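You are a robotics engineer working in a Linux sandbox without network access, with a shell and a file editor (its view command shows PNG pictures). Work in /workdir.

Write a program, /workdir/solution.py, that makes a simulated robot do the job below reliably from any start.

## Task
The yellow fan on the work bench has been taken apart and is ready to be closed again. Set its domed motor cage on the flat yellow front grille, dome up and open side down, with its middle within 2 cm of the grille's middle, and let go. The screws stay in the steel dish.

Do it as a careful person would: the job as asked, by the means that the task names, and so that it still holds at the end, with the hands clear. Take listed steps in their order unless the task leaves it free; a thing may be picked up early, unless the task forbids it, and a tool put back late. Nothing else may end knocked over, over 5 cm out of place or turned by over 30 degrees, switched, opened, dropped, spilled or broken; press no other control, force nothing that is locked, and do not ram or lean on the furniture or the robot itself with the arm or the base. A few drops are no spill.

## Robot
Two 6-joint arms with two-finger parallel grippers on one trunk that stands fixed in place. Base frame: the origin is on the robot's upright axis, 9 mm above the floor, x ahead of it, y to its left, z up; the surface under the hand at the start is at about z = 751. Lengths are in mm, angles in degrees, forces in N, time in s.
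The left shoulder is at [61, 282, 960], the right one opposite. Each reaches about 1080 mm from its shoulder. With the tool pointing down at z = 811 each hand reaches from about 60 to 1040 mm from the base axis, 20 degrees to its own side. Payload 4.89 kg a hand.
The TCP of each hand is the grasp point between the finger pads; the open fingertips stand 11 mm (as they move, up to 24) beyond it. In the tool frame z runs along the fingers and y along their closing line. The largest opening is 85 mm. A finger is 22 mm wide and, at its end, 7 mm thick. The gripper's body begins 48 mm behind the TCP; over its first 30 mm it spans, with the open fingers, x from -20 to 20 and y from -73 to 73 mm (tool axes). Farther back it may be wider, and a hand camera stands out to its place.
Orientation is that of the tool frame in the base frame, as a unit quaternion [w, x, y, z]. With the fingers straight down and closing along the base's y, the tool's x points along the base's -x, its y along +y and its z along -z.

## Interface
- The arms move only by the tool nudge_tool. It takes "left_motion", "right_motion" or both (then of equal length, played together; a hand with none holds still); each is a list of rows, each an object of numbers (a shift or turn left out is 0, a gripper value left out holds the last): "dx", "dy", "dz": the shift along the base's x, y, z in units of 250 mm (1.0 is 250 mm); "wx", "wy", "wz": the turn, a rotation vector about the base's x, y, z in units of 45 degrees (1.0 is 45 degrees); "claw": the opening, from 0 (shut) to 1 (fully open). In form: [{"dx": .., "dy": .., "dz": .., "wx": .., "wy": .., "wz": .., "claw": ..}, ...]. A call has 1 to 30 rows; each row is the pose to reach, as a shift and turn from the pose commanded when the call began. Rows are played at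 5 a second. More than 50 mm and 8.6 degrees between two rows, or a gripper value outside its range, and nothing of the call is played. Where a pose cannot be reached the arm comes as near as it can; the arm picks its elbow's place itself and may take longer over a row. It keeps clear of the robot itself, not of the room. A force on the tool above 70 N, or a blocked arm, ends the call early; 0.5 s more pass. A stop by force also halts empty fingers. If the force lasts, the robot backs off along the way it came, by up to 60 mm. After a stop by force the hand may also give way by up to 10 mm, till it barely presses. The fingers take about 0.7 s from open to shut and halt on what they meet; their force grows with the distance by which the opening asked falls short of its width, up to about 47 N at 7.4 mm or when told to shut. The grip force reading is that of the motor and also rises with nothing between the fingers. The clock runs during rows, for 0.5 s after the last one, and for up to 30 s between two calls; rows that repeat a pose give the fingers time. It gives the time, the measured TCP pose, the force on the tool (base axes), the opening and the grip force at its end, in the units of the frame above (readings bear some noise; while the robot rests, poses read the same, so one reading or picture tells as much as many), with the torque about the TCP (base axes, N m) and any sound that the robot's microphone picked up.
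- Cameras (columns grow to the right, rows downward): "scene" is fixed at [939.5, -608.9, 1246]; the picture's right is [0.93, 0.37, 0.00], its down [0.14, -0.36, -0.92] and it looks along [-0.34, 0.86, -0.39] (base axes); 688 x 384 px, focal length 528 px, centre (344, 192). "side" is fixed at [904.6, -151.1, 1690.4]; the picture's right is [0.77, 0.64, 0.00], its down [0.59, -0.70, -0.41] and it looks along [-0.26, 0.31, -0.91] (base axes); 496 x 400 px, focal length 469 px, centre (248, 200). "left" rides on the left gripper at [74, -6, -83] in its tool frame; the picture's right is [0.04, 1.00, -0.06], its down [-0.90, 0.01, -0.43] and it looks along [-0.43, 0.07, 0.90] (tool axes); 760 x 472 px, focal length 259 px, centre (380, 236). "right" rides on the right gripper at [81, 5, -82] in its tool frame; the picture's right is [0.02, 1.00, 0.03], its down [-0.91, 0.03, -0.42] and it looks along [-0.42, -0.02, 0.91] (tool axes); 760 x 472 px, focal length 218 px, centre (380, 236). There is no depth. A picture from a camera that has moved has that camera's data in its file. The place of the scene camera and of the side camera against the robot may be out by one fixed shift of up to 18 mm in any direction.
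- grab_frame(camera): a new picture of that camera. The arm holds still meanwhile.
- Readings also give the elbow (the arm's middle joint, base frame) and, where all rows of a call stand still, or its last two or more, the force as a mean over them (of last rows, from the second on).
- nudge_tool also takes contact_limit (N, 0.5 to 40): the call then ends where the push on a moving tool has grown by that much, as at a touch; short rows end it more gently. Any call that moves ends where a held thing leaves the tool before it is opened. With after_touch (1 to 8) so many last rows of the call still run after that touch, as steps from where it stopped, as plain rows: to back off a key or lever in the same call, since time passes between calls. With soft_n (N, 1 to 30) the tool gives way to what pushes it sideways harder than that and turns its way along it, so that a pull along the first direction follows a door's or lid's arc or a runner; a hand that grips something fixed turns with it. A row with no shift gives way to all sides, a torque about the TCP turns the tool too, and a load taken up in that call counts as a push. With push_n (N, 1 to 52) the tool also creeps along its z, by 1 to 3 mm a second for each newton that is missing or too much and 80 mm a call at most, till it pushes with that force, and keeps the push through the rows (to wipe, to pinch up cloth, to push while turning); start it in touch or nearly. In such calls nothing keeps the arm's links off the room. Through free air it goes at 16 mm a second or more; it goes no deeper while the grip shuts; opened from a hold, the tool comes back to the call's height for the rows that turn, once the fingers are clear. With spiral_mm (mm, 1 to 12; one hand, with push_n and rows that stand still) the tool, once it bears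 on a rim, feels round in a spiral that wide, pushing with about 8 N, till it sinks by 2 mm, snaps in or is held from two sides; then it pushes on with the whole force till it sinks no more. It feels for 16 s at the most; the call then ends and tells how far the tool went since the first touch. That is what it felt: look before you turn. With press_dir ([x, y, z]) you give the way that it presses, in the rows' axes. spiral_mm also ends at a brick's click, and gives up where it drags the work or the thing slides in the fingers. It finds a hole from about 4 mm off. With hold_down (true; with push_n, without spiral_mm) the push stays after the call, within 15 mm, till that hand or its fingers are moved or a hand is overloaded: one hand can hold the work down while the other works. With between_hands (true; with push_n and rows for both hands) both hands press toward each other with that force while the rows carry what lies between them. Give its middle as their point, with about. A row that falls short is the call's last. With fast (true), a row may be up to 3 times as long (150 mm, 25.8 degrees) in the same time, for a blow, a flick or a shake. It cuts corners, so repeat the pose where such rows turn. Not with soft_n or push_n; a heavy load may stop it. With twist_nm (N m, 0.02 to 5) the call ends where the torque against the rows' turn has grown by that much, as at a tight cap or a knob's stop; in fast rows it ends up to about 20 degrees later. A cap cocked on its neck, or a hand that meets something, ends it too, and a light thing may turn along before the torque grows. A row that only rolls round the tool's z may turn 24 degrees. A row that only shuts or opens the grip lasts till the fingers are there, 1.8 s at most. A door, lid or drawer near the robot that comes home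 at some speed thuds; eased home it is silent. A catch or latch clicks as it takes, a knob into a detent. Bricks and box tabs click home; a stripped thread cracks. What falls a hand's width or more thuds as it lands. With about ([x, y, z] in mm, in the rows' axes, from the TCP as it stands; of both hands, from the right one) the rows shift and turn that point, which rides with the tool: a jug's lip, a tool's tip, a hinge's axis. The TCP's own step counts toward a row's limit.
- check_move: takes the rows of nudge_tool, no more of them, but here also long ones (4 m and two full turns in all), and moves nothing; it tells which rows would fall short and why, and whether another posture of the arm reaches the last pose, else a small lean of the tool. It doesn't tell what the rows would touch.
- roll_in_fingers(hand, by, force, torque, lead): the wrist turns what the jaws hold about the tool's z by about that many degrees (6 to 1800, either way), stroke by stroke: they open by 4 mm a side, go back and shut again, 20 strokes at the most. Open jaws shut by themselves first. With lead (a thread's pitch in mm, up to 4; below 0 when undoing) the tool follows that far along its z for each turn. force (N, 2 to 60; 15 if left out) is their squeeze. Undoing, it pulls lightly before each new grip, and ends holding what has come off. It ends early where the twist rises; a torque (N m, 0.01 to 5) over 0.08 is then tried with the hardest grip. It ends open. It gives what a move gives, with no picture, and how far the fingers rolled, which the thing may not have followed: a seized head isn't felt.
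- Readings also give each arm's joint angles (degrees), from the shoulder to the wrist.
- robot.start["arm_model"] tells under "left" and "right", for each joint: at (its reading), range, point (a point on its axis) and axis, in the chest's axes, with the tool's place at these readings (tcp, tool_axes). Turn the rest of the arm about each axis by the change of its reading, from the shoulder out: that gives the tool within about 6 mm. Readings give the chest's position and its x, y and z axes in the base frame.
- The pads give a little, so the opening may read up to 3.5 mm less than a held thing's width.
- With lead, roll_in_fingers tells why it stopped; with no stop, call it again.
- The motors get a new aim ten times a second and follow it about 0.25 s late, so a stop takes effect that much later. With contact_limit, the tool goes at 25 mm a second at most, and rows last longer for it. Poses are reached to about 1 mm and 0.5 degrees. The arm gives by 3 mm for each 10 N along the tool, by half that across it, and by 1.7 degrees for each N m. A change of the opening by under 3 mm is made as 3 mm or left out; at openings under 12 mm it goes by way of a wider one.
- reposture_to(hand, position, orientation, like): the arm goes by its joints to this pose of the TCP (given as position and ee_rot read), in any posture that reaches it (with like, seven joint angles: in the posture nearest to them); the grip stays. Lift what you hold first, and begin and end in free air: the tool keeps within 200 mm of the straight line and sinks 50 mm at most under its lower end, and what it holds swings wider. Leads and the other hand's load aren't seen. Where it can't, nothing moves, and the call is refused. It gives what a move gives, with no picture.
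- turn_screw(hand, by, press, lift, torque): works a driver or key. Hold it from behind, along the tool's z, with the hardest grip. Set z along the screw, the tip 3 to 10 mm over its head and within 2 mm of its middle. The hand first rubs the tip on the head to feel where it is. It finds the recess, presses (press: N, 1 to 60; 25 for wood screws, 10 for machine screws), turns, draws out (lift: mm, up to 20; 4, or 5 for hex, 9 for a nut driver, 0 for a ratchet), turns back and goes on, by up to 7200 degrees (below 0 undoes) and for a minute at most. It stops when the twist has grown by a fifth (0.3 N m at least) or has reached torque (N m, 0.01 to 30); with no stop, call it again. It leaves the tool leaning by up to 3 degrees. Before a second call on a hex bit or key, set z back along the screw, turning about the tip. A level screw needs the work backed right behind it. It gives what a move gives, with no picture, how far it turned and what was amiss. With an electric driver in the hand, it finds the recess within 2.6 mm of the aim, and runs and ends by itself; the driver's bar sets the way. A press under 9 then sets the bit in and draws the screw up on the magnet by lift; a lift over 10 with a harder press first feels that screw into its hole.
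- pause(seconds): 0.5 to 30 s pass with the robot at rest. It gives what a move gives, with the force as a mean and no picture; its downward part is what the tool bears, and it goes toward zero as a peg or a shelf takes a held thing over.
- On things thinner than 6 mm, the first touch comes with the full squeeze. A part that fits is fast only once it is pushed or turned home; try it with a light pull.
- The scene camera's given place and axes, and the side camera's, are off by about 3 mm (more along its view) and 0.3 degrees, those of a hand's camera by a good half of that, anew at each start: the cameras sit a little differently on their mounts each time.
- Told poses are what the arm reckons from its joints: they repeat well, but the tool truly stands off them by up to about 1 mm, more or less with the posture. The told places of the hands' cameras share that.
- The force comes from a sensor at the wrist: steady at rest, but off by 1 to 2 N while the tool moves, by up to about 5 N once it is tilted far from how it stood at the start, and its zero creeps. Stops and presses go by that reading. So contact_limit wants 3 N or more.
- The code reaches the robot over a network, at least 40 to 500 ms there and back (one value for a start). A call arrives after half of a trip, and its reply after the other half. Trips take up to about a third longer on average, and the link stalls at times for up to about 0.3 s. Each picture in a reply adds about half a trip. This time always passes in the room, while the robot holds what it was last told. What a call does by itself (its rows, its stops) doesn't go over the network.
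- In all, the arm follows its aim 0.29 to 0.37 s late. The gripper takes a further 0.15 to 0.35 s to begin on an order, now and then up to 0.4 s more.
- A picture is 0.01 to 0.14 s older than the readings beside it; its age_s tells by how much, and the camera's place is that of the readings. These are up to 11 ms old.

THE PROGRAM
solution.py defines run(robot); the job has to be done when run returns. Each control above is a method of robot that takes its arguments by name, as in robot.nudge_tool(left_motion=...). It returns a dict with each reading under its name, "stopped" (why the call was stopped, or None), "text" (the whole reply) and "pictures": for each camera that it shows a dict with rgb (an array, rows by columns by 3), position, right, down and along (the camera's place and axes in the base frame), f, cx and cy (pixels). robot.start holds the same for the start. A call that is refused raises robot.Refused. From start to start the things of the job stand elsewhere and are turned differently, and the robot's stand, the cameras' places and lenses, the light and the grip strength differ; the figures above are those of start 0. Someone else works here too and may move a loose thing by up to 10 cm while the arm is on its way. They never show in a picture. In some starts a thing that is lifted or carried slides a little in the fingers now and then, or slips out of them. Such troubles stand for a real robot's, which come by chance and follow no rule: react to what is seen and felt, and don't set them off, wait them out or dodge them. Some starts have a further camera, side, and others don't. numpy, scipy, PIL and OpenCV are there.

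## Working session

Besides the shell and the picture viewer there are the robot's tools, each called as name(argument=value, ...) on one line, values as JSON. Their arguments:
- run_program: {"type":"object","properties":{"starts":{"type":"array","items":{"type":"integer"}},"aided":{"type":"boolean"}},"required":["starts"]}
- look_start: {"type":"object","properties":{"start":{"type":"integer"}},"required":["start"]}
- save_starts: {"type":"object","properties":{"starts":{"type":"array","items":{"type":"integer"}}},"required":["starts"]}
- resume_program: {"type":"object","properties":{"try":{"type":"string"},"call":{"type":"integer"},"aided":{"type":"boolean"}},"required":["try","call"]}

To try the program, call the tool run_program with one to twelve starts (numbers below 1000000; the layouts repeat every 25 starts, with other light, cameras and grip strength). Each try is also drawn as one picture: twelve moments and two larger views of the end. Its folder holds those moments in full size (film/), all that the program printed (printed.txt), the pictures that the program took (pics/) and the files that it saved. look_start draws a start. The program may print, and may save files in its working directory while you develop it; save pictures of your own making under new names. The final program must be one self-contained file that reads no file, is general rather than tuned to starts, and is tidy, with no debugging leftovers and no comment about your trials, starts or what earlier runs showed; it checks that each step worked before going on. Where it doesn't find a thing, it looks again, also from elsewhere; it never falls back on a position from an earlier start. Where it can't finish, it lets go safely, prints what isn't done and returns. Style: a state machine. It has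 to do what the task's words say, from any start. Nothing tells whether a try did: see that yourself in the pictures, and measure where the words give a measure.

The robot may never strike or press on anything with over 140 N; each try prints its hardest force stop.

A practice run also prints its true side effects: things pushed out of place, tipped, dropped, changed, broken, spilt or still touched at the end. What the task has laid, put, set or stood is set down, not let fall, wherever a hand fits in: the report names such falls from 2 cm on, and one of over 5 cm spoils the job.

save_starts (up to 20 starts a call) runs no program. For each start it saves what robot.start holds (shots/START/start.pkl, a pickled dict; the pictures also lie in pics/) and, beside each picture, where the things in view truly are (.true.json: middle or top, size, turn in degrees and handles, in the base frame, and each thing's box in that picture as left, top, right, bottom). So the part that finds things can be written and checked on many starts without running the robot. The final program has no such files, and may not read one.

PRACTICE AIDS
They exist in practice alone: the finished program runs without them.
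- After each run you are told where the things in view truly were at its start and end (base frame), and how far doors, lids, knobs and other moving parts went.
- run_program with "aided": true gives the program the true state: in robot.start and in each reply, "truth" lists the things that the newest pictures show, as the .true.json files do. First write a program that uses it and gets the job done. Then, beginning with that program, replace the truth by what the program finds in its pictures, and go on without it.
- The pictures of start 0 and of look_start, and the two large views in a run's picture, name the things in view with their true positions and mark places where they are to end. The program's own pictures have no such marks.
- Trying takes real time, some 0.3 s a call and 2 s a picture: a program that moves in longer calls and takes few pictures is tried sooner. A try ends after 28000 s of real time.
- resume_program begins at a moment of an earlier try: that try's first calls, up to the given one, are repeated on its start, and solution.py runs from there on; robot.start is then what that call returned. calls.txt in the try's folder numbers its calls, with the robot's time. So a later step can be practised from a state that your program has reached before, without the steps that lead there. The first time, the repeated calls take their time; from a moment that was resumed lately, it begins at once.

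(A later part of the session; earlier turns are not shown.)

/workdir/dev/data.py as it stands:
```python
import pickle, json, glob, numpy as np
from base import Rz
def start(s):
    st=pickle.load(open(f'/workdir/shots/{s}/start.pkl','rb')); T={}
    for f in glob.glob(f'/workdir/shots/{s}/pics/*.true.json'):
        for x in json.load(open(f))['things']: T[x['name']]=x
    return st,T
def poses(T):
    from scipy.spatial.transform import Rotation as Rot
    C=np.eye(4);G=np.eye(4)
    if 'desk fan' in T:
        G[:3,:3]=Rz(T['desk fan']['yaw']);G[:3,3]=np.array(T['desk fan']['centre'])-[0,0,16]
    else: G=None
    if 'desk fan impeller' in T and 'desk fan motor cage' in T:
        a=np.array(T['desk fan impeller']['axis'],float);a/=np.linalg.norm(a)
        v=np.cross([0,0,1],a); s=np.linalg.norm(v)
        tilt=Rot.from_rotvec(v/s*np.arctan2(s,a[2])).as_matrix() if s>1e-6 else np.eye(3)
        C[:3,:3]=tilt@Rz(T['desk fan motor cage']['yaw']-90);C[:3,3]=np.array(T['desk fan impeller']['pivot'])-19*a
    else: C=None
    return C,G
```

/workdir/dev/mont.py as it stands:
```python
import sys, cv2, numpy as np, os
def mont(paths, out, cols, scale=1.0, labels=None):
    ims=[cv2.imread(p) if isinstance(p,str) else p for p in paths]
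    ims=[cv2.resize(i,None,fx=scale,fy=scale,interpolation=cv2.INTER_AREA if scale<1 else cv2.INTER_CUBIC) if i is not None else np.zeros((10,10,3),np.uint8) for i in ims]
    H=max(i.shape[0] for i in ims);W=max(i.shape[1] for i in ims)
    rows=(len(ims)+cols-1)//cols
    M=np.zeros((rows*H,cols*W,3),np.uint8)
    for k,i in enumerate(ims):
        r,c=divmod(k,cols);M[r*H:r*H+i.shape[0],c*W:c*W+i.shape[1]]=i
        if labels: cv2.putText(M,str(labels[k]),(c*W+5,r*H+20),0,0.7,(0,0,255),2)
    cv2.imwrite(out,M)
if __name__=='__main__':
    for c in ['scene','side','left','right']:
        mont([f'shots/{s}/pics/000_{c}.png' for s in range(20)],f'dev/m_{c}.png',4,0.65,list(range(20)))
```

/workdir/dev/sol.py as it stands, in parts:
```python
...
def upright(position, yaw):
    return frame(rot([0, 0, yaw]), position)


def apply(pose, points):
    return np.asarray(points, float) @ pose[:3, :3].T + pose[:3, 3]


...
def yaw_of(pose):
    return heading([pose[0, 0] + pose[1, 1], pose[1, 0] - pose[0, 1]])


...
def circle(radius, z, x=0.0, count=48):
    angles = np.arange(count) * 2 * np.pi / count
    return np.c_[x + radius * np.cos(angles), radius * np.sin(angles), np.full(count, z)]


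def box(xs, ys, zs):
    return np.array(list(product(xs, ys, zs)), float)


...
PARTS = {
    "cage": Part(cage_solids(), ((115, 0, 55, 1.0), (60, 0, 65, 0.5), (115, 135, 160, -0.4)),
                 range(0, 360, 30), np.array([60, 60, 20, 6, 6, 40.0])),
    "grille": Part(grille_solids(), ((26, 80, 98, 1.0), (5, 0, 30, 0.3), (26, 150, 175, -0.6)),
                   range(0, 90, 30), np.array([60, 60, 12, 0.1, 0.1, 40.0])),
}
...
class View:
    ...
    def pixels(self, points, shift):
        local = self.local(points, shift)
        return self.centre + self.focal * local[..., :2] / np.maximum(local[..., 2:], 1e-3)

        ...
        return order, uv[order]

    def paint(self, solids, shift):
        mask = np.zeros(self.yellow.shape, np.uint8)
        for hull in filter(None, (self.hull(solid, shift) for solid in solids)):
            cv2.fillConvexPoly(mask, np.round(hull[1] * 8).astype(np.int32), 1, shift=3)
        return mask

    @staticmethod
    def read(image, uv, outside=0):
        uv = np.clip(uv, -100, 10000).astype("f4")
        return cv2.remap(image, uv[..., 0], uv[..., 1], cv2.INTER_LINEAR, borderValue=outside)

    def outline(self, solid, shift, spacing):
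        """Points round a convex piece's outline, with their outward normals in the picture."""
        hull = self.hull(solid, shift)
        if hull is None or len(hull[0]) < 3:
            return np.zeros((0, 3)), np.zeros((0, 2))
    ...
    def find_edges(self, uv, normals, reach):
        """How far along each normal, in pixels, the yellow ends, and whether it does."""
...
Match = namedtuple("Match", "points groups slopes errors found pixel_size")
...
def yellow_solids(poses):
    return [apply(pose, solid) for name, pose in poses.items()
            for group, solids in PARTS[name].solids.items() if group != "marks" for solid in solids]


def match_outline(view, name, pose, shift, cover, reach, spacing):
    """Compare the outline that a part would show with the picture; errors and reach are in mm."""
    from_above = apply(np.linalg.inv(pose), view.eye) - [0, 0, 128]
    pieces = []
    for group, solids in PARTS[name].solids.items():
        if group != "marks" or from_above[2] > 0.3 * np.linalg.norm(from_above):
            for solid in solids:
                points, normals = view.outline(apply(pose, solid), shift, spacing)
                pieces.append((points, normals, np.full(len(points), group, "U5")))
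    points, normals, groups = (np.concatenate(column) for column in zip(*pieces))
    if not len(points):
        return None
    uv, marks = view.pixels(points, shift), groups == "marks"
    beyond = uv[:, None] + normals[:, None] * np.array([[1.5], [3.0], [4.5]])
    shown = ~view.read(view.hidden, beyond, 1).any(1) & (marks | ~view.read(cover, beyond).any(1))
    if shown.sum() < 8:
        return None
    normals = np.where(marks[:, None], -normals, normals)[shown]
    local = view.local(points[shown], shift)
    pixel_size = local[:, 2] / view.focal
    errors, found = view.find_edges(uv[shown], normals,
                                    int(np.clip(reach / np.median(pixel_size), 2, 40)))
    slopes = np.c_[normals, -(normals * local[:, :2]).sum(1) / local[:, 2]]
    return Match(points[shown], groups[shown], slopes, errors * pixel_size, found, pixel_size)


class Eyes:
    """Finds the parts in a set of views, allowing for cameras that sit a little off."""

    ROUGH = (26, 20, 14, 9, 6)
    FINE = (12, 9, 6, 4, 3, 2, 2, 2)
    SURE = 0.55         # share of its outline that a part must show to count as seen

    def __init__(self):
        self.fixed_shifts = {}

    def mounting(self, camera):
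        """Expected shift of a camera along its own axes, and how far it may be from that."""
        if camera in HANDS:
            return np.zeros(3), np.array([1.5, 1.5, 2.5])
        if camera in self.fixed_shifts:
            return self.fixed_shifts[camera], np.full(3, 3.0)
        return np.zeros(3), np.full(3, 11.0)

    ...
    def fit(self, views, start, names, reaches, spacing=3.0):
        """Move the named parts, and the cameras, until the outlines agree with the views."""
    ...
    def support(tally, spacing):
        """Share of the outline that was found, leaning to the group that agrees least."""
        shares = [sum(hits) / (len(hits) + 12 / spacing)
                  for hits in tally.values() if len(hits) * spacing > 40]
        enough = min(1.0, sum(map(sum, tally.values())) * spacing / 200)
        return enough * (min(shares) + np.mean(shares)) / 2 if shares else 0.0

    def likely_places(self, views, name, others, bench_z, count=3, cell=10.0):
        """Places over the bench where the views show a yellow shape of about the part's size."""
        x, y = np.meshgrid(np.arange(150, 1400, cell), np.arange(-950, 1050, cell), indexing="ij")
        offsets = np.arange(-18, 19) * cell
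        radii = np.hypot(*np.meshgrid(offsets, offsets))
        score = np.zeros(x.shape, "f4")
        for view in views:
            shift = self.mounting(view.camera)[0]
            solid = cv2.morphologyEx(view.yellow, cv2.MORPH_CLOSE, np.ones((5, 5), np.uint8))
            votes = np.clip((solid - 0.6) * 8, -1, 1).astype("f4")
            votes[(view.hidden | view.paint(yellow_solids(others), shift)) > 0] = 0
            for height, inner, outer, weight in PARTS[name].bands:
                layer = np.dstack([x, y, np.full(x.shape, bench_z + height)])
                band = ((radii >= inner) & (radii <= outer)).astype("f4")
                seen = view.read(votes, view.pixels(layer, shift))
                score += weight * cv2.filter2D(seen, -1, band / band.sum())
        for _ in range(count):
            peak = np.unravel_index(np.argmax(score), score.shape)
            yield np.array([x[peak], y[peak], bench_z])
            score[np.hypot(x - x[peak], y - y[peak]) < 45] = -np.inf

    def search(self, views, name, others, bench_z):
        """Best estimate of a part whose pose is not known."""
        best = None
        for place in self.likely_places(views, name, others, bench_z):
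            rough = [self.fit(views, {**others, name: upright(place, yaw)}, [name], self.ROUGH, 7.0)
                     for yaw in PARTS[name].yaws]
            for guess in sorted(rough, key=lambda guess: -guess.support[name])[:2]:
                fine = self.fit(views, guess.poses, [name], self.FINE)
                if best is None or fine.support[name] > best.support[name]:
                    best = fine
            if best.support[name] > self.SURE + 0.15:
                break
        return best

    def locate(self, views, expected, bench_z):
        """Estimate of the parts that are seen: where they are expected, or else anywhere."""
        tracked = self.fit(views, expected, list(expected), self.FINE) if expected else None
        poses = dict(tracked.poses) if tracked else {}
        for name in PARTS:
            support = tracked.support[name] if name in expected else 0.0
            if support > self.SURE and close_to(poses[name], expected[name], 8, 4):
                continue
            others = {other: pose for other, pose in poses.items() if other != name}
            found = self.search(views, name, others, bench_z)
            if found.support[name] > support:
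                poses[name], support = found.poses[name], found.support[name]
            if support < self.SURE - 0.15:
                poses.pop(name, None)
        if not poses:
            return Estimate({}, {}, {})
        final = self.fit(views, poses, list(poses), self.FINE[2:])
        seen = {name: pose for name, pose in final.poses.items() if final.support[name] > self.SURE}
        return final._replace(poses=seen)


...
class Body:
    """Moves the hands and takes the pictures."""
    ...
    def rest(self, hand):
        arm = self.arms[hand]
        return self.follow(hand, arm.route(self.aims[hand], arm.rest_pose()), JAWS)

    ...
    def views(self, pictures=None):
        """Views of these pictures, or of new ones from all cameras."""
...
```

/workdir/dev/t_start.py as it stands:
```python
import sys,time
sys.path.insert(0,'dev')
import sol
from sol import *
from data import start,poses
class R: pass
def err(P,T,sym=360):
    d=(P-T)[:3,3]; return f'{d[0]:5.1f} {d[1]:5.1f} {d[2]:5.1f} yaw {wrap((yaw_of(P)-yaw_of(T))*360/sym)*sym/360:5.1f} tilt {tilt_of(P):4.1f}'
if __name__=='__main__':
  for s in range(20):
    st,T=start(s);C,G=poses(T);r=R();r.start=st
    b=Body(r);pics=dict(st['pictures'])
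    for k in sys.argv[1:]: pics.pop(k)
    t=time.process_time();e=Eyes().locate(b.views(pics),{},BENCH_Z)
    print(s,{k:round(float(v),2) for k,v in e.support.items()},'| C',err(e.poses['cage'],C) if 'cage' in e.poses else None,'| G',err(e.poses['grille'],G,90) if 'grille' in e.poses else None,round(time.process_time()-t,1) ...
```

View /workdir/runs/003_start0/film.png

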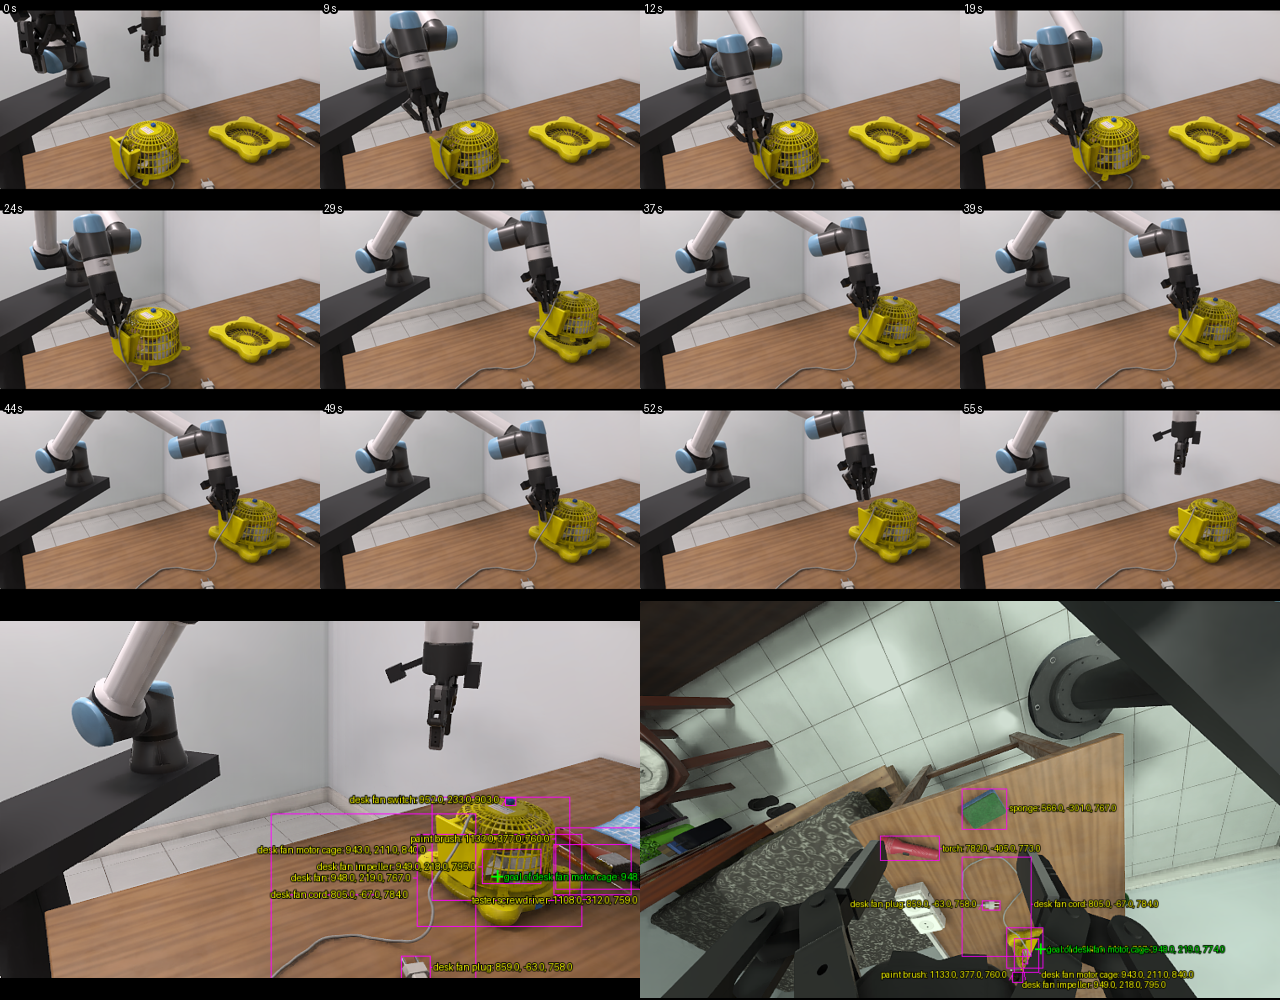

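```bash
cd /workdir && export OMP_NUM_THREADS=1 OPENBLAS_NUM_THREADS=1 && cat > dev/t_dbg.py <<'E'
import sys,time
sys.path.insert(0,'dev')
from sol import *
from data import start,poses
from t_start import err,R
for s in map(int,sys.argv[1:]):
    st,T=start(s);C,G=poses(T);r=R();r.start=st
    b=Body(r);V=b.views(st['pictures']);E=Eyes()
    print(s,'true',C[:3,3],yaw_of(C),'G',G[:3,3])
    e=E.fit(V,{'cage':C},['cage'],E.FINE);print('  from truth',e.support)
    for p in E.likely_places(V,'cage',{},760,count=5):
        print('  place',p,np.round(p-C[:3,3]))
        if np.linalg.norm((p-C[:3,3])[:2])<60:
            for yaw in range(0,360,30):
                e=E.fit(V,{'cage':upright(p,yaw)},['cage'],E.ROUGH,7.0)
                print('      ',yaw,round(e.support['cage'],2),err(e.poses['cage'],C))
E
python dev/t_dbg.py 1 7 15
```

```text
1 true [750.   9. 768.] -43.99999999999999 G [939. 169. 768.]
  from truth {'cage': np.float64(0.8542380701475603)}
  place [790. -40. 760.] [ 40. -49.  -8.]
  place [740. -30. 760.] [-10. -39.  -8.]
       0 0.14  -7.6 -36.0 -10.5 yaw  37.5 tilt  3.8
       30 0.19  -9.7 -33.2 -12.9 yaw  75.0 tilt  4.4
       60 0.17  -4.3 -26.0  -7.9 yaw 101.8 tilt  5.0
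       90 0.2   1.4 -34.2  -8.7 yaw 134.7 tilt  1.5
       120 0.16   1.5 -40.8  -7.1 yaw 165.8 tilt  3.6
       150 0.13   1.4 -32.2   0.2 yaw -164.1 tilt  3.2
       180 0.13  -3.0 -35.2 -11.2 yaw -134.7 tilt  3.4
       210 0.07  -6.3 -32.4  -2.0 yaw -103.6 tilt  3.5
       240 0.07 -13.2 -35.4  -2.0 yaw -78.8 tilt  2.3
       270 0.06 -10.6 -32.2  -2.6 yaw -48.7 tilt  6.5
       300 0.13 -15.4 -31.3  -5.9 yaw -18.8 tilt  3.2
       330 0.16  -2.9 -19.5  -9.4 yaw  12.0 tilt  5.5
  place [770.  10. 760.] [20.  1. -8.]
       0 0.09   9.4   1.2  -6.3 yaw  41.1 tilt  1.8
       30 0.07  10.9  -0.6  -6.1 yaw  73.5 tilt  3.0
       60 0.06  16.5   1.5 -12.6 yaw 100.3 tilt  1.1
       90 0.11  15.1   1.4 -11.9 yaw 130.5 tilt  1.2
       120 0.11  22.5  -9.0  -9.6 yaw 163.0 tilt  2.4
       150 0.13  22.1  -1.3 -13.3 yaw -168.2 tilt  3.8
       180 0.15  24.3  -7.2  -8.3 yaw -135.7 tilt  3.4
       210 0.17  14.8  -0.1  -0.6 yaw -104.5 tilt  4.9
       240 0.15  17.0   6.7  -3.7 yaw -75.2 tilt  2.5
       270 0.19  11.3   3.3  -6.8 yaw -47.0 tilt  0.7
       300 0.25   9.0   0.4  -6.0 yaw  -9.4 tilt  2.2
       330 0.2  20.1   2.7  -9.5 yaw  11.3 tilt  5.1
  place [720.  20. 760.] [-30.  11.  -8.]
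       0 0.18 -29.8   8.1 -13.1 yaw  45.8 tilt  1.7
       30 0.15 -28.4   1.3 -16.6 yaw  69.9 tilt  2.0
       60 0.11 -37.2   6.9 -10.5 yaw 101.4 tilt  2.8
       90 0.1 -29.1  15.3 -10.4 yaw 136.9 tilt  3.2
       120 0.06 -21.8   7.6 -14.7 yaw 164.3 tilt  3.3
       150 0.07 -26.4  13.9 -11.9 yaw -175.3 tilt  2.9
       180 0.12 -22.6  12.5 -14.9 yaw -134.2 tilt  6.7
       210 0.03 -28.6  12.7 -12.8 yaw -106.5 tilt  5.9
       240 0.07 -32.7  14.4 -10.0 yaw -82.0 tilt  3.0
       270 0.14 -30.7  18.1  -7.6 yaw -46.8 tilt  4.2
       300 0.24 -26.8   9.6  -8.7 yaw -14.0 tilt  2.7
       330 0.15 -30.6   4.4  -8.3 yaw  19.3 tilt  3.5
  place [760. -80. 760.] [ 10. -89.  -8.]
7 true [ 568. -173.  753.] 31.999999999999993 G [943.  56. 753.]
  from truth {'cage': np.float64(0.8836247355530706)}
  place [ 590. -170.  760.] [22.  3.  7.]
       0 0.06  23.0   3.5   6.7 yaw -34.2 tilt  3.8
       30 0.1  22.5   8.8   1.9 yaw   2.6 tilt  2.2
       60 0.11  21.5  -5.8   7.0 yaw  26.0 tilt  5.6
       90 0.09  24.6   0.0   8.9 yaw  57.1 tilt  3.7
       120 0.2  23.4   5.9  12.5 yaw  88.7 tilt  2.3
       150 0.15  23.0   1.5   2.7 yaw 117.7 tilt  1.9
       180 0.15  25.5   7.4   7.9 yaw 147.4 tilt  3.5
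       210 0.22  24.1   5.4   4.5 yaw 180.0 tilt  3.0
       240 0.2  26.4   2.2   7.7 yaw -150.8 tilt  3.9
       270 0.09  27.1   4.5   8.6 yaw -122.6 tilt  3.1
       300 0.08  22.6  -2.6   2.6 yaw -92.2 tilt  4.9
       330 0.12  23.6  -4.9  10.6 yaw -67.2 tilt  6.2
  place [ 550. -200.  760.] [-18. -27.   7.]
       0 0.16 -14.5 -21.6   5.2 yaw -31.8 tilt  1.8
       30 0.43 -15.8 -24.2   1.6 yaw  -0.2 tilt  0.6
       60 0.19 -12.9 -20.4   8.6 yaw  28.0 tilt  1.1
       90 0.17 -11.3 -21.4   0.8 yaw  64.5 tilt  1.1
       120 0.17 -14.1 -23.7   8.8 yaw  90.6 tilt  1.2
       150 0.11 -13.5 -17.0  15.4 yaw 121.8 tilt  2.2
       180 0.09 -10.0 -21.8  13.4 yaw 154.6 tilt  2.5
       210 0.11 -15.7 -22.7   9.3 yaw 179.6 tilt  1.8
       240 0.1 -11.6 -16.7   7.1 yaw -150.8 tilt  4.7
       270 0.14 -14.8 -22.3  10.4 yaw -127.3 tilt  3.4
       300 0.11 -14.7 -23.5   9.5 yaw -90.4 tilt  1.2
       330 0.12 -21.6 -23.7   4.1 yaw -64.2 tilt  0.9
  place [ 600. -120.  760.] [32. 53.  7.]
  place [ 550. -140.  760.] [-18.  33.   7.]
       0 0.13 -16.9  30.7   7.9 yaw -33.3 tilt  2.2
       30 0.11 -11.5  26.9   1.6 yaw  -4.6 tilt  3.8
       60 0.1 -12.3  25.0  17.4 yaw  24.7 tilt  6.5
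       90 0.05  -4.2  33.0   6.2 yaw  58.8 tilt  4.8
       120 0.05 -10.8  35.3   1.8 yaw  83.6 tilt  4.6
       150 0.05 -12.0  29.7   2.3 yaw 114.8 tilt  3.9
       180 0.07  -6.3  33.5   6.4 yaw 149.1 tilt  5.7
       210 0.07 -15.8  32.3   9.4 yaw 176.3 tilt  4.0
       240 0.11 -15.2  30.8   0.3 yaw -157.5 tilt  1.7
       270 0.13  -4.6  23.4   2.8 yaw -122.1 tilt  5.0
       300 0.12  -6.6  30.9   3.4 yaw -95.3 tilt  3.3
       330 0.12 -21.3  42.5   8.8 yaw -58.9 tilt  3.9
  place [ 640. -150.  760.] [72. 23.  7.]
15 true [ 699. -211.  770.] -173.0 G [972. -35. 770.]
  from truth {'cage': np.float64(0.9099084766457648)}
  place [ 720. -200.  760.] [ 21.  11. -10.]
       0 0.15   7.5  -1.3  -6.2 yaw 178.0 tilt  1.8
       30 0.09  19.4   5.9  -9.4 yaw -164.1 tilt  3.6
       60 0.08   6.2   1.7  -9.7 yaw -128.2 tilt  4.9
       90 0.15   8.3  -2.4  -5.7 yaw -94.7 tilt  4.0
       120 0.1  17.4   6.4 -15.2 yaw -71.6 tilt  3.6
       150 0.1  15.5   5.6 -13.9 yaw -42.2 tilt  2.1
       180 0.34  17.7   7.5 -14.5 yaw  -5.8 tilt  3.2
       210 0.27  15.4  11.1 -15.0 yaw  19.0 tilt  0.5
       240 0.19  11.1  12.6 -15.1 yaw  56.2 tilt  3.8
       270 0.21   4.6  11.1 -11.9 yaw  80.1 tilt  5.1
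       300 0.17  11.4  10.0 -11.9 yaw 112.0 tilt  3.6
       330 0.12   8.1   4.3  -8.4 yaw 147.2 tilt  2.2
  place [ 670. -220.  760.] [-29.  -9. -10.]
       0 0.21 -34.4 -13.4  -5.8 yaw 172.2 tilt  6.4
       30 0.19 -32.8 -16.1  -6.0 yaw -160.5 tilt  5.0
       60 0.17 -31.3 -13.6  -9.7 yaw -128.3 tilt  3.2
       90 0.07 -26.7 -13.0  -3.0 yaw -96.0 tilt  2.0
       120 0.11 -28.7  -9.5  -3.8 yaw -71.5 tilt  1.8
       150 0.05 -15.8 -10.8 -10.8 yaw -35.2 tilt  6.0
       180 0.06 -35.6  -8.6 -10.2 yaw  -5.3 tilt  4.6
       210 0.05 -27.2 -11.6  -6.2 yaw  23.7 tilt  1.4
       240 0.06 -25.3 -15.2  -7.1 yaw  52.9 tilt  5.1
       270 0.11 -31.8 -15.4  -6.4 yaw  80.0 tilt  6.3
       300 0.16 -31.3  -8.2  -8.2 yaw 112.7 tilt  2.6
       330 0.12 -27.4  -9.4  -8.7 yaw 143.8 tilt  2.5
  place [ 710. -250.  760.] [ 11. -39. -10.]
       0 0.07  17.1 -51.7  -3.6 yaw 176.0 tilt  2.5
       30 0.12   9.4 -38.7 -19.6 yaw -154.9 tilt  2.0
       60 0.15   9.8 -36.0 -12.7 yaw -127.7 tilt  0.9
       90 0.13  10.4 -38.3  -7.6 yaw -94.5 tilt  1.3
       120 0.21  13.3 -27.8 -17.2 yaw -62.4 tilt  2.0
       150 0.19  15.8 -31.8 -20.2 yaw -35.0 tilt  1.7
       180 0.23  12.1 -34.4 -11.2 yaw  -5.8 tilt  5.5
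       210 0.13  12.8 -26.4 -13.6 yaw  22.9 tilt  5.8
       240 0.09  13.6 -26.2 -16.2 yaw  55.4 tilt  2.8
       270 0.05  11.7 -29.8 -11.5 yaw  88.7 tilt  5.1
       300 0.05  15.4 -34.6 -14.9 yaw 113.4 tilt  0.7
       330 0.07  12.2 -34.6  -9.7 yaw 140.8 tilt  3.7
  place [ 630. -250.  760.] [-69. -39. -10.]
  place [ 760. -230.  760.] [ 61. -19. -10.]
```

```bash
cd /workdir && export OMP_NUM_THREADS=1 OPENBLAS_NUM_THREADS=1 && cat > dev/t_dbg2.py <<'E'
import sys,time
sys.path.insert(0,'dev')
from sol import *
from data import start,poses
from t_start import err,R
from mont import mont
ims=[];lab=[]
for s in map(int,sys.argv[1:]):
    st,T=start(s);C,G=poses(T);r=R();r.start=st
    b=Body(r);V=b.views(st['pictures'])
    for v in V:
        c=apply(C,[0,0,60]);uv=v.pixels(c,np.zeros(3));d=np.linalg.norm(c-v.eye);ps=d/v.focal
        k=int(14/ps)|1
        solid=cv2.morphologyEx(v.yellow,cv2.MORPH_CLOSE,cv2.getStructuringElement(cv2.MORPH_ELLIPSE,(k,k)))
        h=int(200/ps)
        rgb=np.asarray(st['pictures'][v.camera]['rgb'])[...,::-1].copy()
        g=cv2.cvtColor((solid*255).astype('u1'),cv2.COLOR_GRAY2BGR);g[v.hidden>0,2]=160
        for im in (rgb,g):
            M=np.float32([[100/h,0,100-100/h*uv[0]],[0,100/h,100-100/h*uv[1]]])
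            ims.append(cv2.warpAffine(im,M,(200,200)));lab.append(f'{s}{v.camera}')
mont(ims,'dev/a.png',8,1,lab)
E
python dev/t_dbg2.py 1 7 15 10 6 9
```

```text
(no output)
```

View /workdir/dev/a.png

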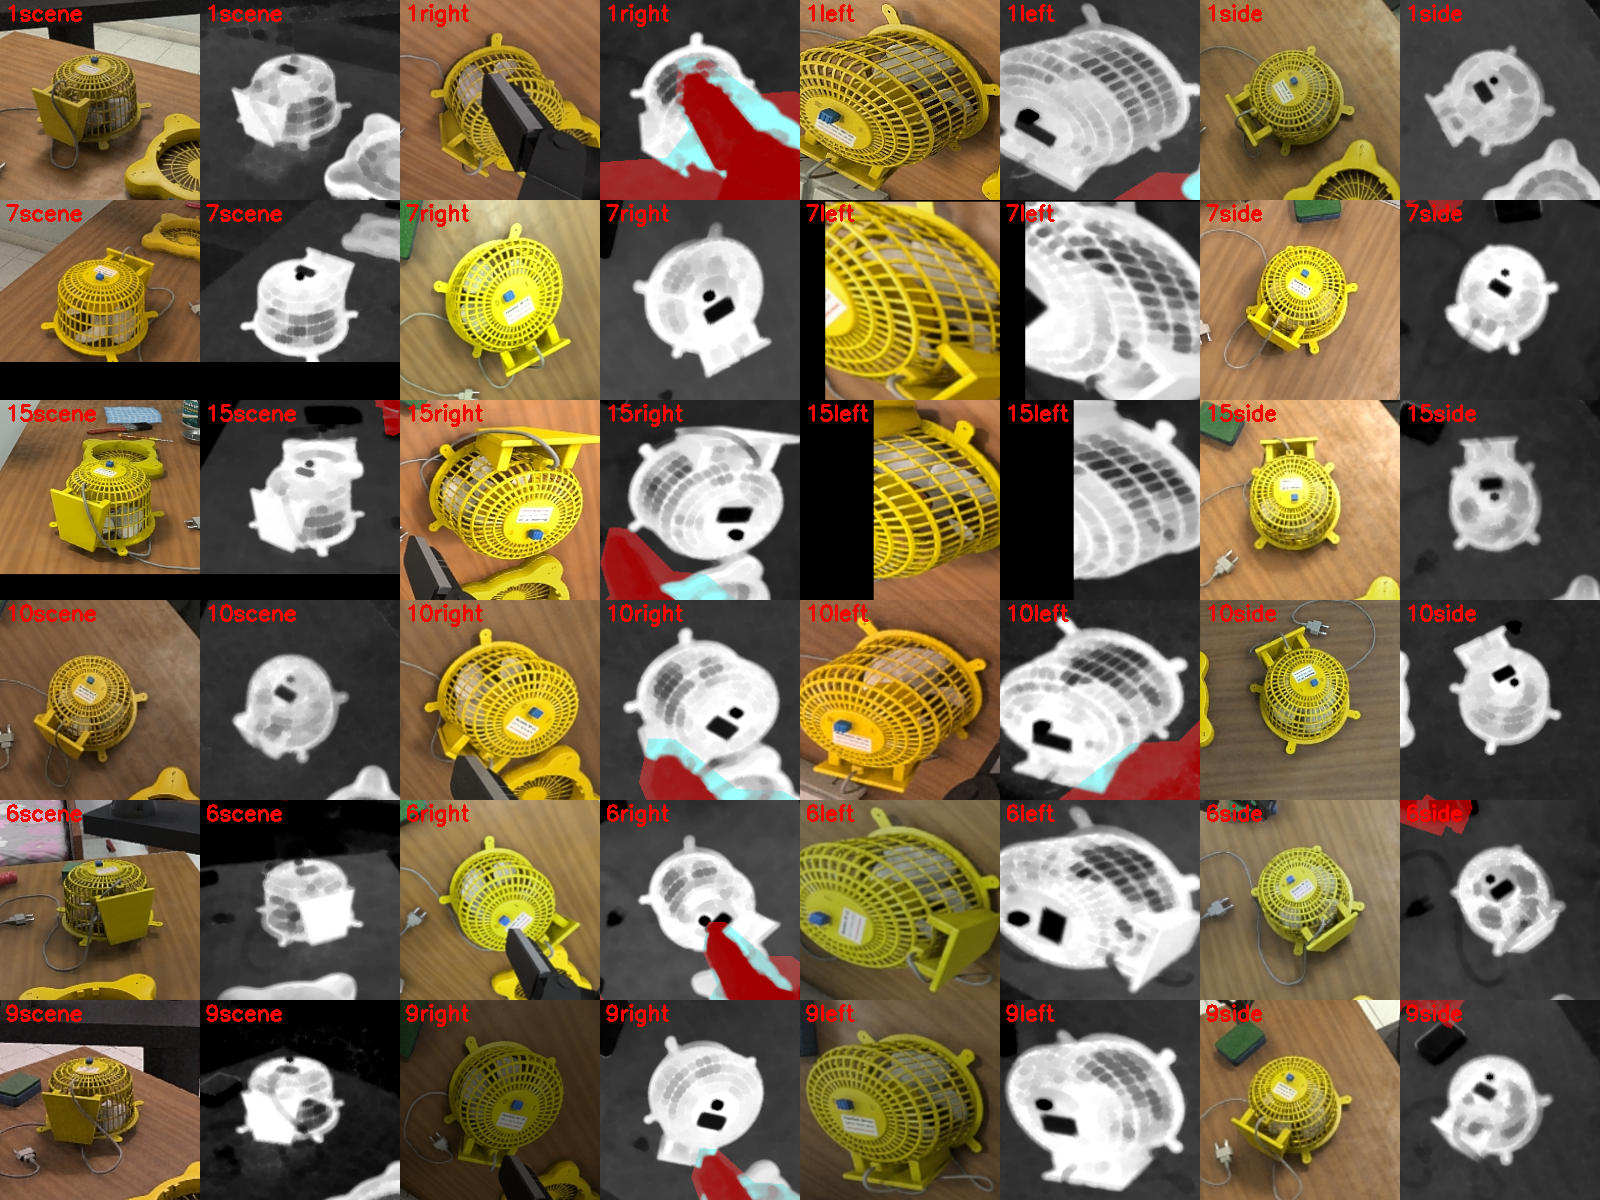

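```bash
cd /workdir && export OMP_NUM_THREADS=1 OPENBLAS_NUM_THREADS=1 && python - <<'E'
s=open('dev/sol.py').read()
old=s[s.index("def match_outline("):s.index("class Eyes:")]
new='''def silhouette(view, name, pose, shift, cover, spacing):
    """Points, normals and groups of the edges at which a part's yellow would end in a picture."""
    from_above = apply(np.linalg.inv(pose), view.eye) - [0, 0, 128]
    pieces = []
    for group, solids in PARTS[name].solids.items():
        if group != "marks" or from_above[2] > 0.3 * np.linalg.norm(from_above):
            for solid in solids:
                points, normals = view.outline(apply(pose, solid), shift, spacing)
                pieces.append((points, normals, np.full(len(points), group, "U5")))
    points, normals, groups = (np.concatenate(column) for column in zip(*pieces))
    if len(points):
        marks = groups == "marks"
        beyond = view.pixels(points, shift)[:, None] + normals[:, None] * np.c_[[1.5, 3.0, 4.5]]
        shown = ~view.read(view.hidden, beyond, 1).any(1)
        shown &= marks | ~view.read(cover, beyond).any(1)
        normals = np.where(marks[:, None], -normals, normals)
        points, normals, groups = points[shown], normals[shown], groups[shown]
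    return points, normals, groups


def match_outline(view, name, pose, shift, cover, reach, spacing):
    """Compare the outline that a part would show with the picture; errors and reach are in mm."""
    points, normals, groups = silhouette(view, name, pose, shift, cover, spacing)
    if len(points) < 8:
        return None
    local = view.local(points, shift)
    pixel_size = local[:, 2] / view.focal
    errors, found = view.find_edges(view.pixels(points, shift), normals,
                                    int(np.clip(reach / np.median(pixel_size), 2, 40)))
    slopes = np.c_[normals, -(normals * local[:, :2]).sum(1) / local[:, 2]]
    return Match(points, groups, slopes, errors * pixel_size, found, pixel_size)


'''
s=s.replace(old,new)
old=s[s.index("    def search(self, views"):s.index("    def locate(self")]
new='''    def likely_poses(self, views, name, others, place):
        """For each heading, the pose near a place whose outline best parts yellow from the rest."""
        moves = box(range(-56, 57, 7), range(-56, 57, 7), [0])
        scores = np.zeros((len(PARTS[name].yaws), len(moves)))
        for view in views:
            shift = self.mounting(view.camera)[0]
            pixel_size = max(view.local(place + [0, 0, 50], shift)[2], 150) / view.focal
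            filled = cv2.GaussianBlur(view.filled(14 / pixel_size), (0, 0), 3 / pixel_size)
            filled[(view.hidden | view.paint(yellow_solids(others), shift)) > 0] = np.nan
            for score, yaw in zip(scores, PARTS[name].yaws):
                pose = upright(place, yaw)
                cover = view.paint(yellow_solids({name: pose}), shift)
                points, normals, _ = silhouette(view, name, pose, shift, cover, 6.0)
                if len(points):
                    uv, step = view.pixels(points + moves[:, None], shift), normals * 5 / pixel_size
                    contrast = view.read(filled, uv - step, np.nan) - view.read(filled, uv + step, np.nan)
                    score += np.nansum(np.clip(contrast, -0.3, 0.3), 1)
        return [upright(place + moves[np.argmax(scores[row])], PARTS[name].yaws[row])
                for row in np.argsort(-scores.max(1))]

    def search(self, views, name, others, bench_z):
        """Best estimate of a part whose pose is not known."""
        best = None
        for place in self.likely_places(views, name, others, bench_z):
            for pose in self.likely_poses(views, name, others, place)[:4]:
                rough = self.fit(views, {**others, name: pose}, [name], self.ROUGH, 6.0)
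                fine = self.fit(views, rough.poses, [name], self.FINE)
                if best is None or fine.support[name] > best.support[name]:
                    best = fine
                if best.support[name] > self.SURE + 0.2:
                    return best
        return best

'''
s=s.replace(old,new)
s=s.replace("range(0, 360, 30), np.array","range(0, 360, 12), np.array").replace("range(0, 90, 30), np.array","range(0, 90, 10), np.array")
s=s.replace("ROUGH = (26, 20, 14, 9, 6)","ROUGH = (16, 14, 12)")
s=s.replace('''    @staticmethod
    def read(image''','''    def filled(self, size):
        """The yellowness with gaps of up to this many pixels closed."""
        kernel = cv2.getStructuringElement(cv2.MORPH_ELLIPSE, (int(size) | 1,) * 2)
        return cv2.morphologyEx(self.yellow, cv2.MORPH_CLOSE, kernel)

    @staticmethod
    def read(image''')
s=s.replace('''            solid = cv2.morphologyEx(view.yellow, cv2.MORPH_CLOSE, np.ones((5, 5), np.uint8))
            votes = np.clip((solid - 0.6) * 8, -1, 1).astype("f4")
''','''            votes = np.clip((view.filled(9) - 0.6) * 8, -1, 1).astype("f4")
''')
s=s.replace("x - x[peak], y - y[peak]) < 45]","x - x[peak], y - y[peak]) < 70]")
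open('dev/sol.py','w').write(s)
E
(python dev/t_start.py > dev/o1.txt &  python dev/t_start.py side > dev/o2.txt; wait); cat dev/o1.txt dev/o2.txt
```

```text
0 {'cage': 0.92, 'grille': 0.94} | C   0.7  -2.1  -0.0 yaw   0.4 tilt  0.2 | G  -0.7  -3.0   3.2 yaw  -0.3 tilt  0.1 0.7
1 {'cage': 0.81, 'grille': 0.86} | C  -0.0  -0.2   0.7 yaw  -0.5 tilt  0.0 | G  -0.8  -0.3   0.2 yaw  -0.5 tilt  0.0 0.7
2 {'cage': 0.85, 'grille': 0.96} | C   1.1   0.3  -0.7 yaw  -0.5 tilt  0.1 | G   2.0   0.5  -0.7 yaw  -0.0 tilt  0.1 0.6
3 {'cage': 0.84, 'grille': 0.93} | C  -1.0  -0.2   1.3 yaw   0.1 tilt  0.2 | G  -1.6  -0.4   0.5 yaw  -0.2 tilt  0.1 0.7
4 {'cage': 0.86, 'grille': 0.91} | C  -3.6   1.5   1.6 yaw  -0.3 tilt  0.3 | G  -2.7   1.8   0.8 yaw   0.2 tilt  0.1 0.7
5 {'cage': 0.89, 'grille': 0.93} | C   0.7   0.2   1.5 yaw  -0.1 tilt  0.1 | G  -0.7  -0.6   1.9 yaw  -0.1 tilt  0.1 0.7
6 {'cage': 0.86, 'grille': 0.77} | C   0.1  -2.3   0.6 yaw   0.0 tilt  0.5 | G  -1.1  -2.4   1.5 yaw   0.3 tilt  0.2 0.7
7 {'cage': 0.88, 'grille': 0.92} | C   0.6  -0.6  -0.3 yaw  -0.3 tilt  0.3 | G  -1.9  -0.0   1.0 yaw   0.5 tilt  0.1 0.7
8 {'cage': 0.92, 'grille': 0.94} | C  -0.4  -1.4   1.4 yaw  -0.5 tilt  0.3 | G  -1.2  -2.3   1.4 yaw   0.3 tilt  0.0 0.6
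9 {'cage': 0.86, 'grille': 0.83} | C   0.8   1.3   0.3 yaw   0.4 tilt  0.2 | G  -1.8   1.1   1.2 yaw  -0.0 tilt  0.0 0.7
10 {'cage': 0.77, 'grille': 0.74} | C  -1.3   0.1   3.6 yaw   0.3 tilt  0.1 | G  -3.6  -0.2   4.5 yaw   0.6 tilt  0.0 0.6
11 {'cage': 0.88, 'grille': 0.94} | C   0.3  -1.5   1.1 yaw  -0.4 tilt  0.2 | G  -0.2  -1.5   0.4 yaw   0.2 tilt  0.0 0.6
12 {'cage': 0.88, 'grille': 0.87} | C   0.9  -0.6   0.8 yaw  -0.3 tilt  0.1 | G   1.5   0.4   0.5 yaw   0.0 tilt  0.1 0.7
13 {'cage': 0.93, 'grille': 0.95} | C  -2.2  -0.3   5.1 yaw   0.4 tilt  0.1 | G  -5.6  -1.8   6.7 yaw   0.0 tilt  0.1 0.7
14 {'cage': 0.91, 'grille': 0.96} | C  -0.6  -1.2   1.4 yaw   0.3 tilt  0.3 | G  -2.2  -2.0   2.5 yaw  -0.5 tilt  0.0 0.7
15 {'cage': 0.95, 'grille': 0.95} | C   1.6  -1.6  -2.7 yaw   0.2 tilt  0.2 | G   1.4  -0.8  -3.3 yaw   0.4 tilt  0.1 0.7
16 {'cage': 0.86, 'grille': 0.95} | C   1.2   0.3   1.8 yaw  -0.4 tilt  0.3 | G  -2.1  -0.0   5.4 yaw  -0.2 tilt  0.0 0.7
17 {'cage': 0.93, 'grille': 0.93} | C  -0.6   0.9   1.9 yaw  -0.1 tilt  0.1 | G  -1.0   0.1   2.3 yaw   0.1 tilt  0.1 0.7
18 {'cage': 0.8, 'grille': 0.85} | C   1.8  -0.3   0.0 yaw   0.6 tilt  0.2 | G  -1.6   0.9   1.7 yaw   0.4 tilt  0.0 1.2
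19 {'cage': 0.9, 'grille': 0.93} | C   0.6  -0.1   0.4 yaw   0.1 tilt  0.1 | G   0.8  -1.3   0.9 yaw   0.4 tilt  0.1 0.7
0 {'cage': 0.92, 'grille': 0.91} | C   0.8  -2.1  -0.2 yaw   0.4 tilt  0.2 | G  -0.7  -1.8   2.8 yaw   0.1 tilt  0.1 0.5
1 {'cage': 0.71, 'grille': 0.7} | C   0.0  -0.3   0.5 yaw  -0.5 tilt  0.1 | G  -0.0  -0.4  -0.1 yaw  -0.6 tilt  0.0 0.5
2 {'cage': 0.82, 'grille': 0.95} | C   1.1  -0.3  -1.3 yaw  -0.6 tilt  0.4 | G   3.7   1.3  -1.5 yaw  -0.1 tilt  0.1 0.5
3 {'cage': 0.86, 'grille': 0.92} | C  -0.8  -0.4   1.0 yaw   0.1 tilt  0.1 | G  -1.1   0.0  -0.2 yaw  -0.1 tilt  0.2 1.7
4 {'cage': 0.84, 'grille': 0.89} | C  -3.4   1.3   1.3 yaw  -0.3 tilt  0.3 | G  -1.7   2.5  -0.3 yaw   0.2 tilt  0.1 0.5
5 {'cage': 0.86, 'grille': 0.9} | C   0.6   0.2   1.4 yaw  -0.1 tilt  0.1 | G  -0.0  -0.5   1.6 yaw  -0.1 tilt  0.1 0.5
6 {'cage': 0.92, 'grille': 0.96} | C   0.2  -2.2   0.4 yaw   0.0 tilt  0.4 | G  -0.7  -2.6   1.2 yaw   0.2 tilt  0.2 0.5
7 {'cage': 0.87, 'grille': 0.89} | C   0.8  -0.5  -0.7 yaw  -0.3 tilt  0.3 | G  -1.1   0.5   0.2 yaw   0.6 tilt  0.1 0.5
8 {'cage': 0.94, 'grille': 0.95} | C  -0.5  -1.1   1.4 yaw  -0.5 tilt  0.3 | G  -2.1  -2.1   2.7 yaw   0.4 tilt  0.0 0.5
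9 {'cage': 0.87, 'grille': 0.88} | C   0.7   1.2   0.1 yaw   0.4 tilt  0.2 | G  -1.4   1.5   0.6 yaw  -0.0 tilt  0.0 0.5
10 {'cage': 0.69, 'grille': 0.54} | C  -1.2   0.3   3.2 yaw   0.3 tilt  0.1 | G None 0.5
11 {'cage': 0.85, 'grille': 0.91} | C   0.3  -1.5   1.1 yaw  -0.4 tilt  0.2 | G  -0.6  -1.5   0.6 yaw   0.3 tilt  0.0 0.5
12 {'cage': 0.88, 'grille': 0.9} | C   1.2  -0.7   0.5 yaw  -0.2 tilt  0.1 | G   2.6   1.0  -0.2 yaw   0.0 tilt  0.1 0.5
13 {'cage': 0.93, 'grille': 0.89} | C  -1.9  -0.6   4.6 yaw   0.4 tilt  0.1 | G  -3.5  -1.4   5.0 yaw   0.1 tilt  0.0 0.5
14 {'cage': 0.93, 'grille': 0.92} | C  -0.4  -1.2   1.1 yaw   0.4 tilt  0.3 | G  -1.6  -1.5   1.9 yaw  -0.4 tilt  0.0 0.5
15 {'cage': 0.94, 'grille': 0.94} | C   1.7  -1.7  -3.0 yaw   0.2 tilt  0.2 | G   2.2  -0.7  -4.0 yaw   0.4 tilt  0.1 0.5
16 {'cage': 0.86, 'grille': 0.88} | C   1.3   0.3   1.7 yaw  -0.4 tilt  0.3 | G  -0.5   0.5   4.1 yaw  -0.2 tilt  0.0 0.5
17 {'cage': 0.91, 'grille': 0.91} | C  -0.8   1.0   1.9 yaw  -0.0 tilt  0.1 | G  -1.0   0.4   2.1 yaw   0.1 tilt  0.1 0.5
18 {'cage': 0.81, 'grille': 0.8} | C   1.9  -0.6  -0.2 yaw   0.7 tilt  0.2 | G  -1.4   1.4   1.4 yaw   0.5 tilt  0.0 0.5
19 {'cage': 0.9, 'grille': 0.9} | C   0.9  -0.2   0.0 yaw   0.1 tilt  0.1 | G   1.6  -0.6   0.2 yaw   0.5 tilt  0.0 0.6
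```

```bash
cd /workdir && export OMP_NUM_THREADS=1 OPENBLAS_NUM_THREADS=1 && cat > dev/over.py <<'E'
import sys
sys.path.insert(0,'dev')
from sol import *
def overlay(view,rgb,poses,shift,yellow=False):
    im=np.asarray(rgb)[...,2::-1].copy()
    if yellow: im=cv2.cvtColor((view.yellow*255).astype('u1'),cv2.COLOR_GRAY2BGR)
    im=cv2.resize(im,None,fx=2,fy=2,interpolation=cv2.INTER_CUBIC)
    h=cv2.resize(view.hidden,None,fx=2,fy=2)>0
    im[h]=(im[h]*0.7+np.array([60,0,0])).clip(0,255)
    cover=view.paint(yellow_solids(poses),shift)
    for n,p in poses.items():
        m=match_outline(view,n,p,shift,cover,2,3.0)
        if m is None: continue
        noise=np.hypot(0.5,0.6*m.pixel_size);ok=m.found&(abs(m.errors)<2*noise)
        for uv,o,f in zip(view.pixels(m.points,shift),ok,m.found):
            cv2.circle(im,tuple(np.round(uv*2+0.5).astype(int).tolist()),1,(0,255,0) if o else (255,0,255) if f else (0,0,255),-1)
    return im
if __name__=='__main__':
    from data import start,poses
    from t_start import R
    from mont import mont
    s=int(sys.argv[1]);st,T=start(s);r=R();r.start=st;b=Body(r);V=b.views(st['pictures']);C,G=poses(T)
    e=Eyes().fit(V,{'cage':C,'grille':G},['cage','grille'],Eyes.FINE);print(e.support)
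    mont([overlay(v,st['pictures'][v.camera]['rgb'],e.poses,e.shifts[v.camera],len(sys.argv)>2) for v in V],'dev/a.png',2,0.66)
E
python dev/over.py 10 y
```

```text
{'cage': np.float64(0.9133205419675672), 'grille': np.float64(0.9679991714995857)}
```

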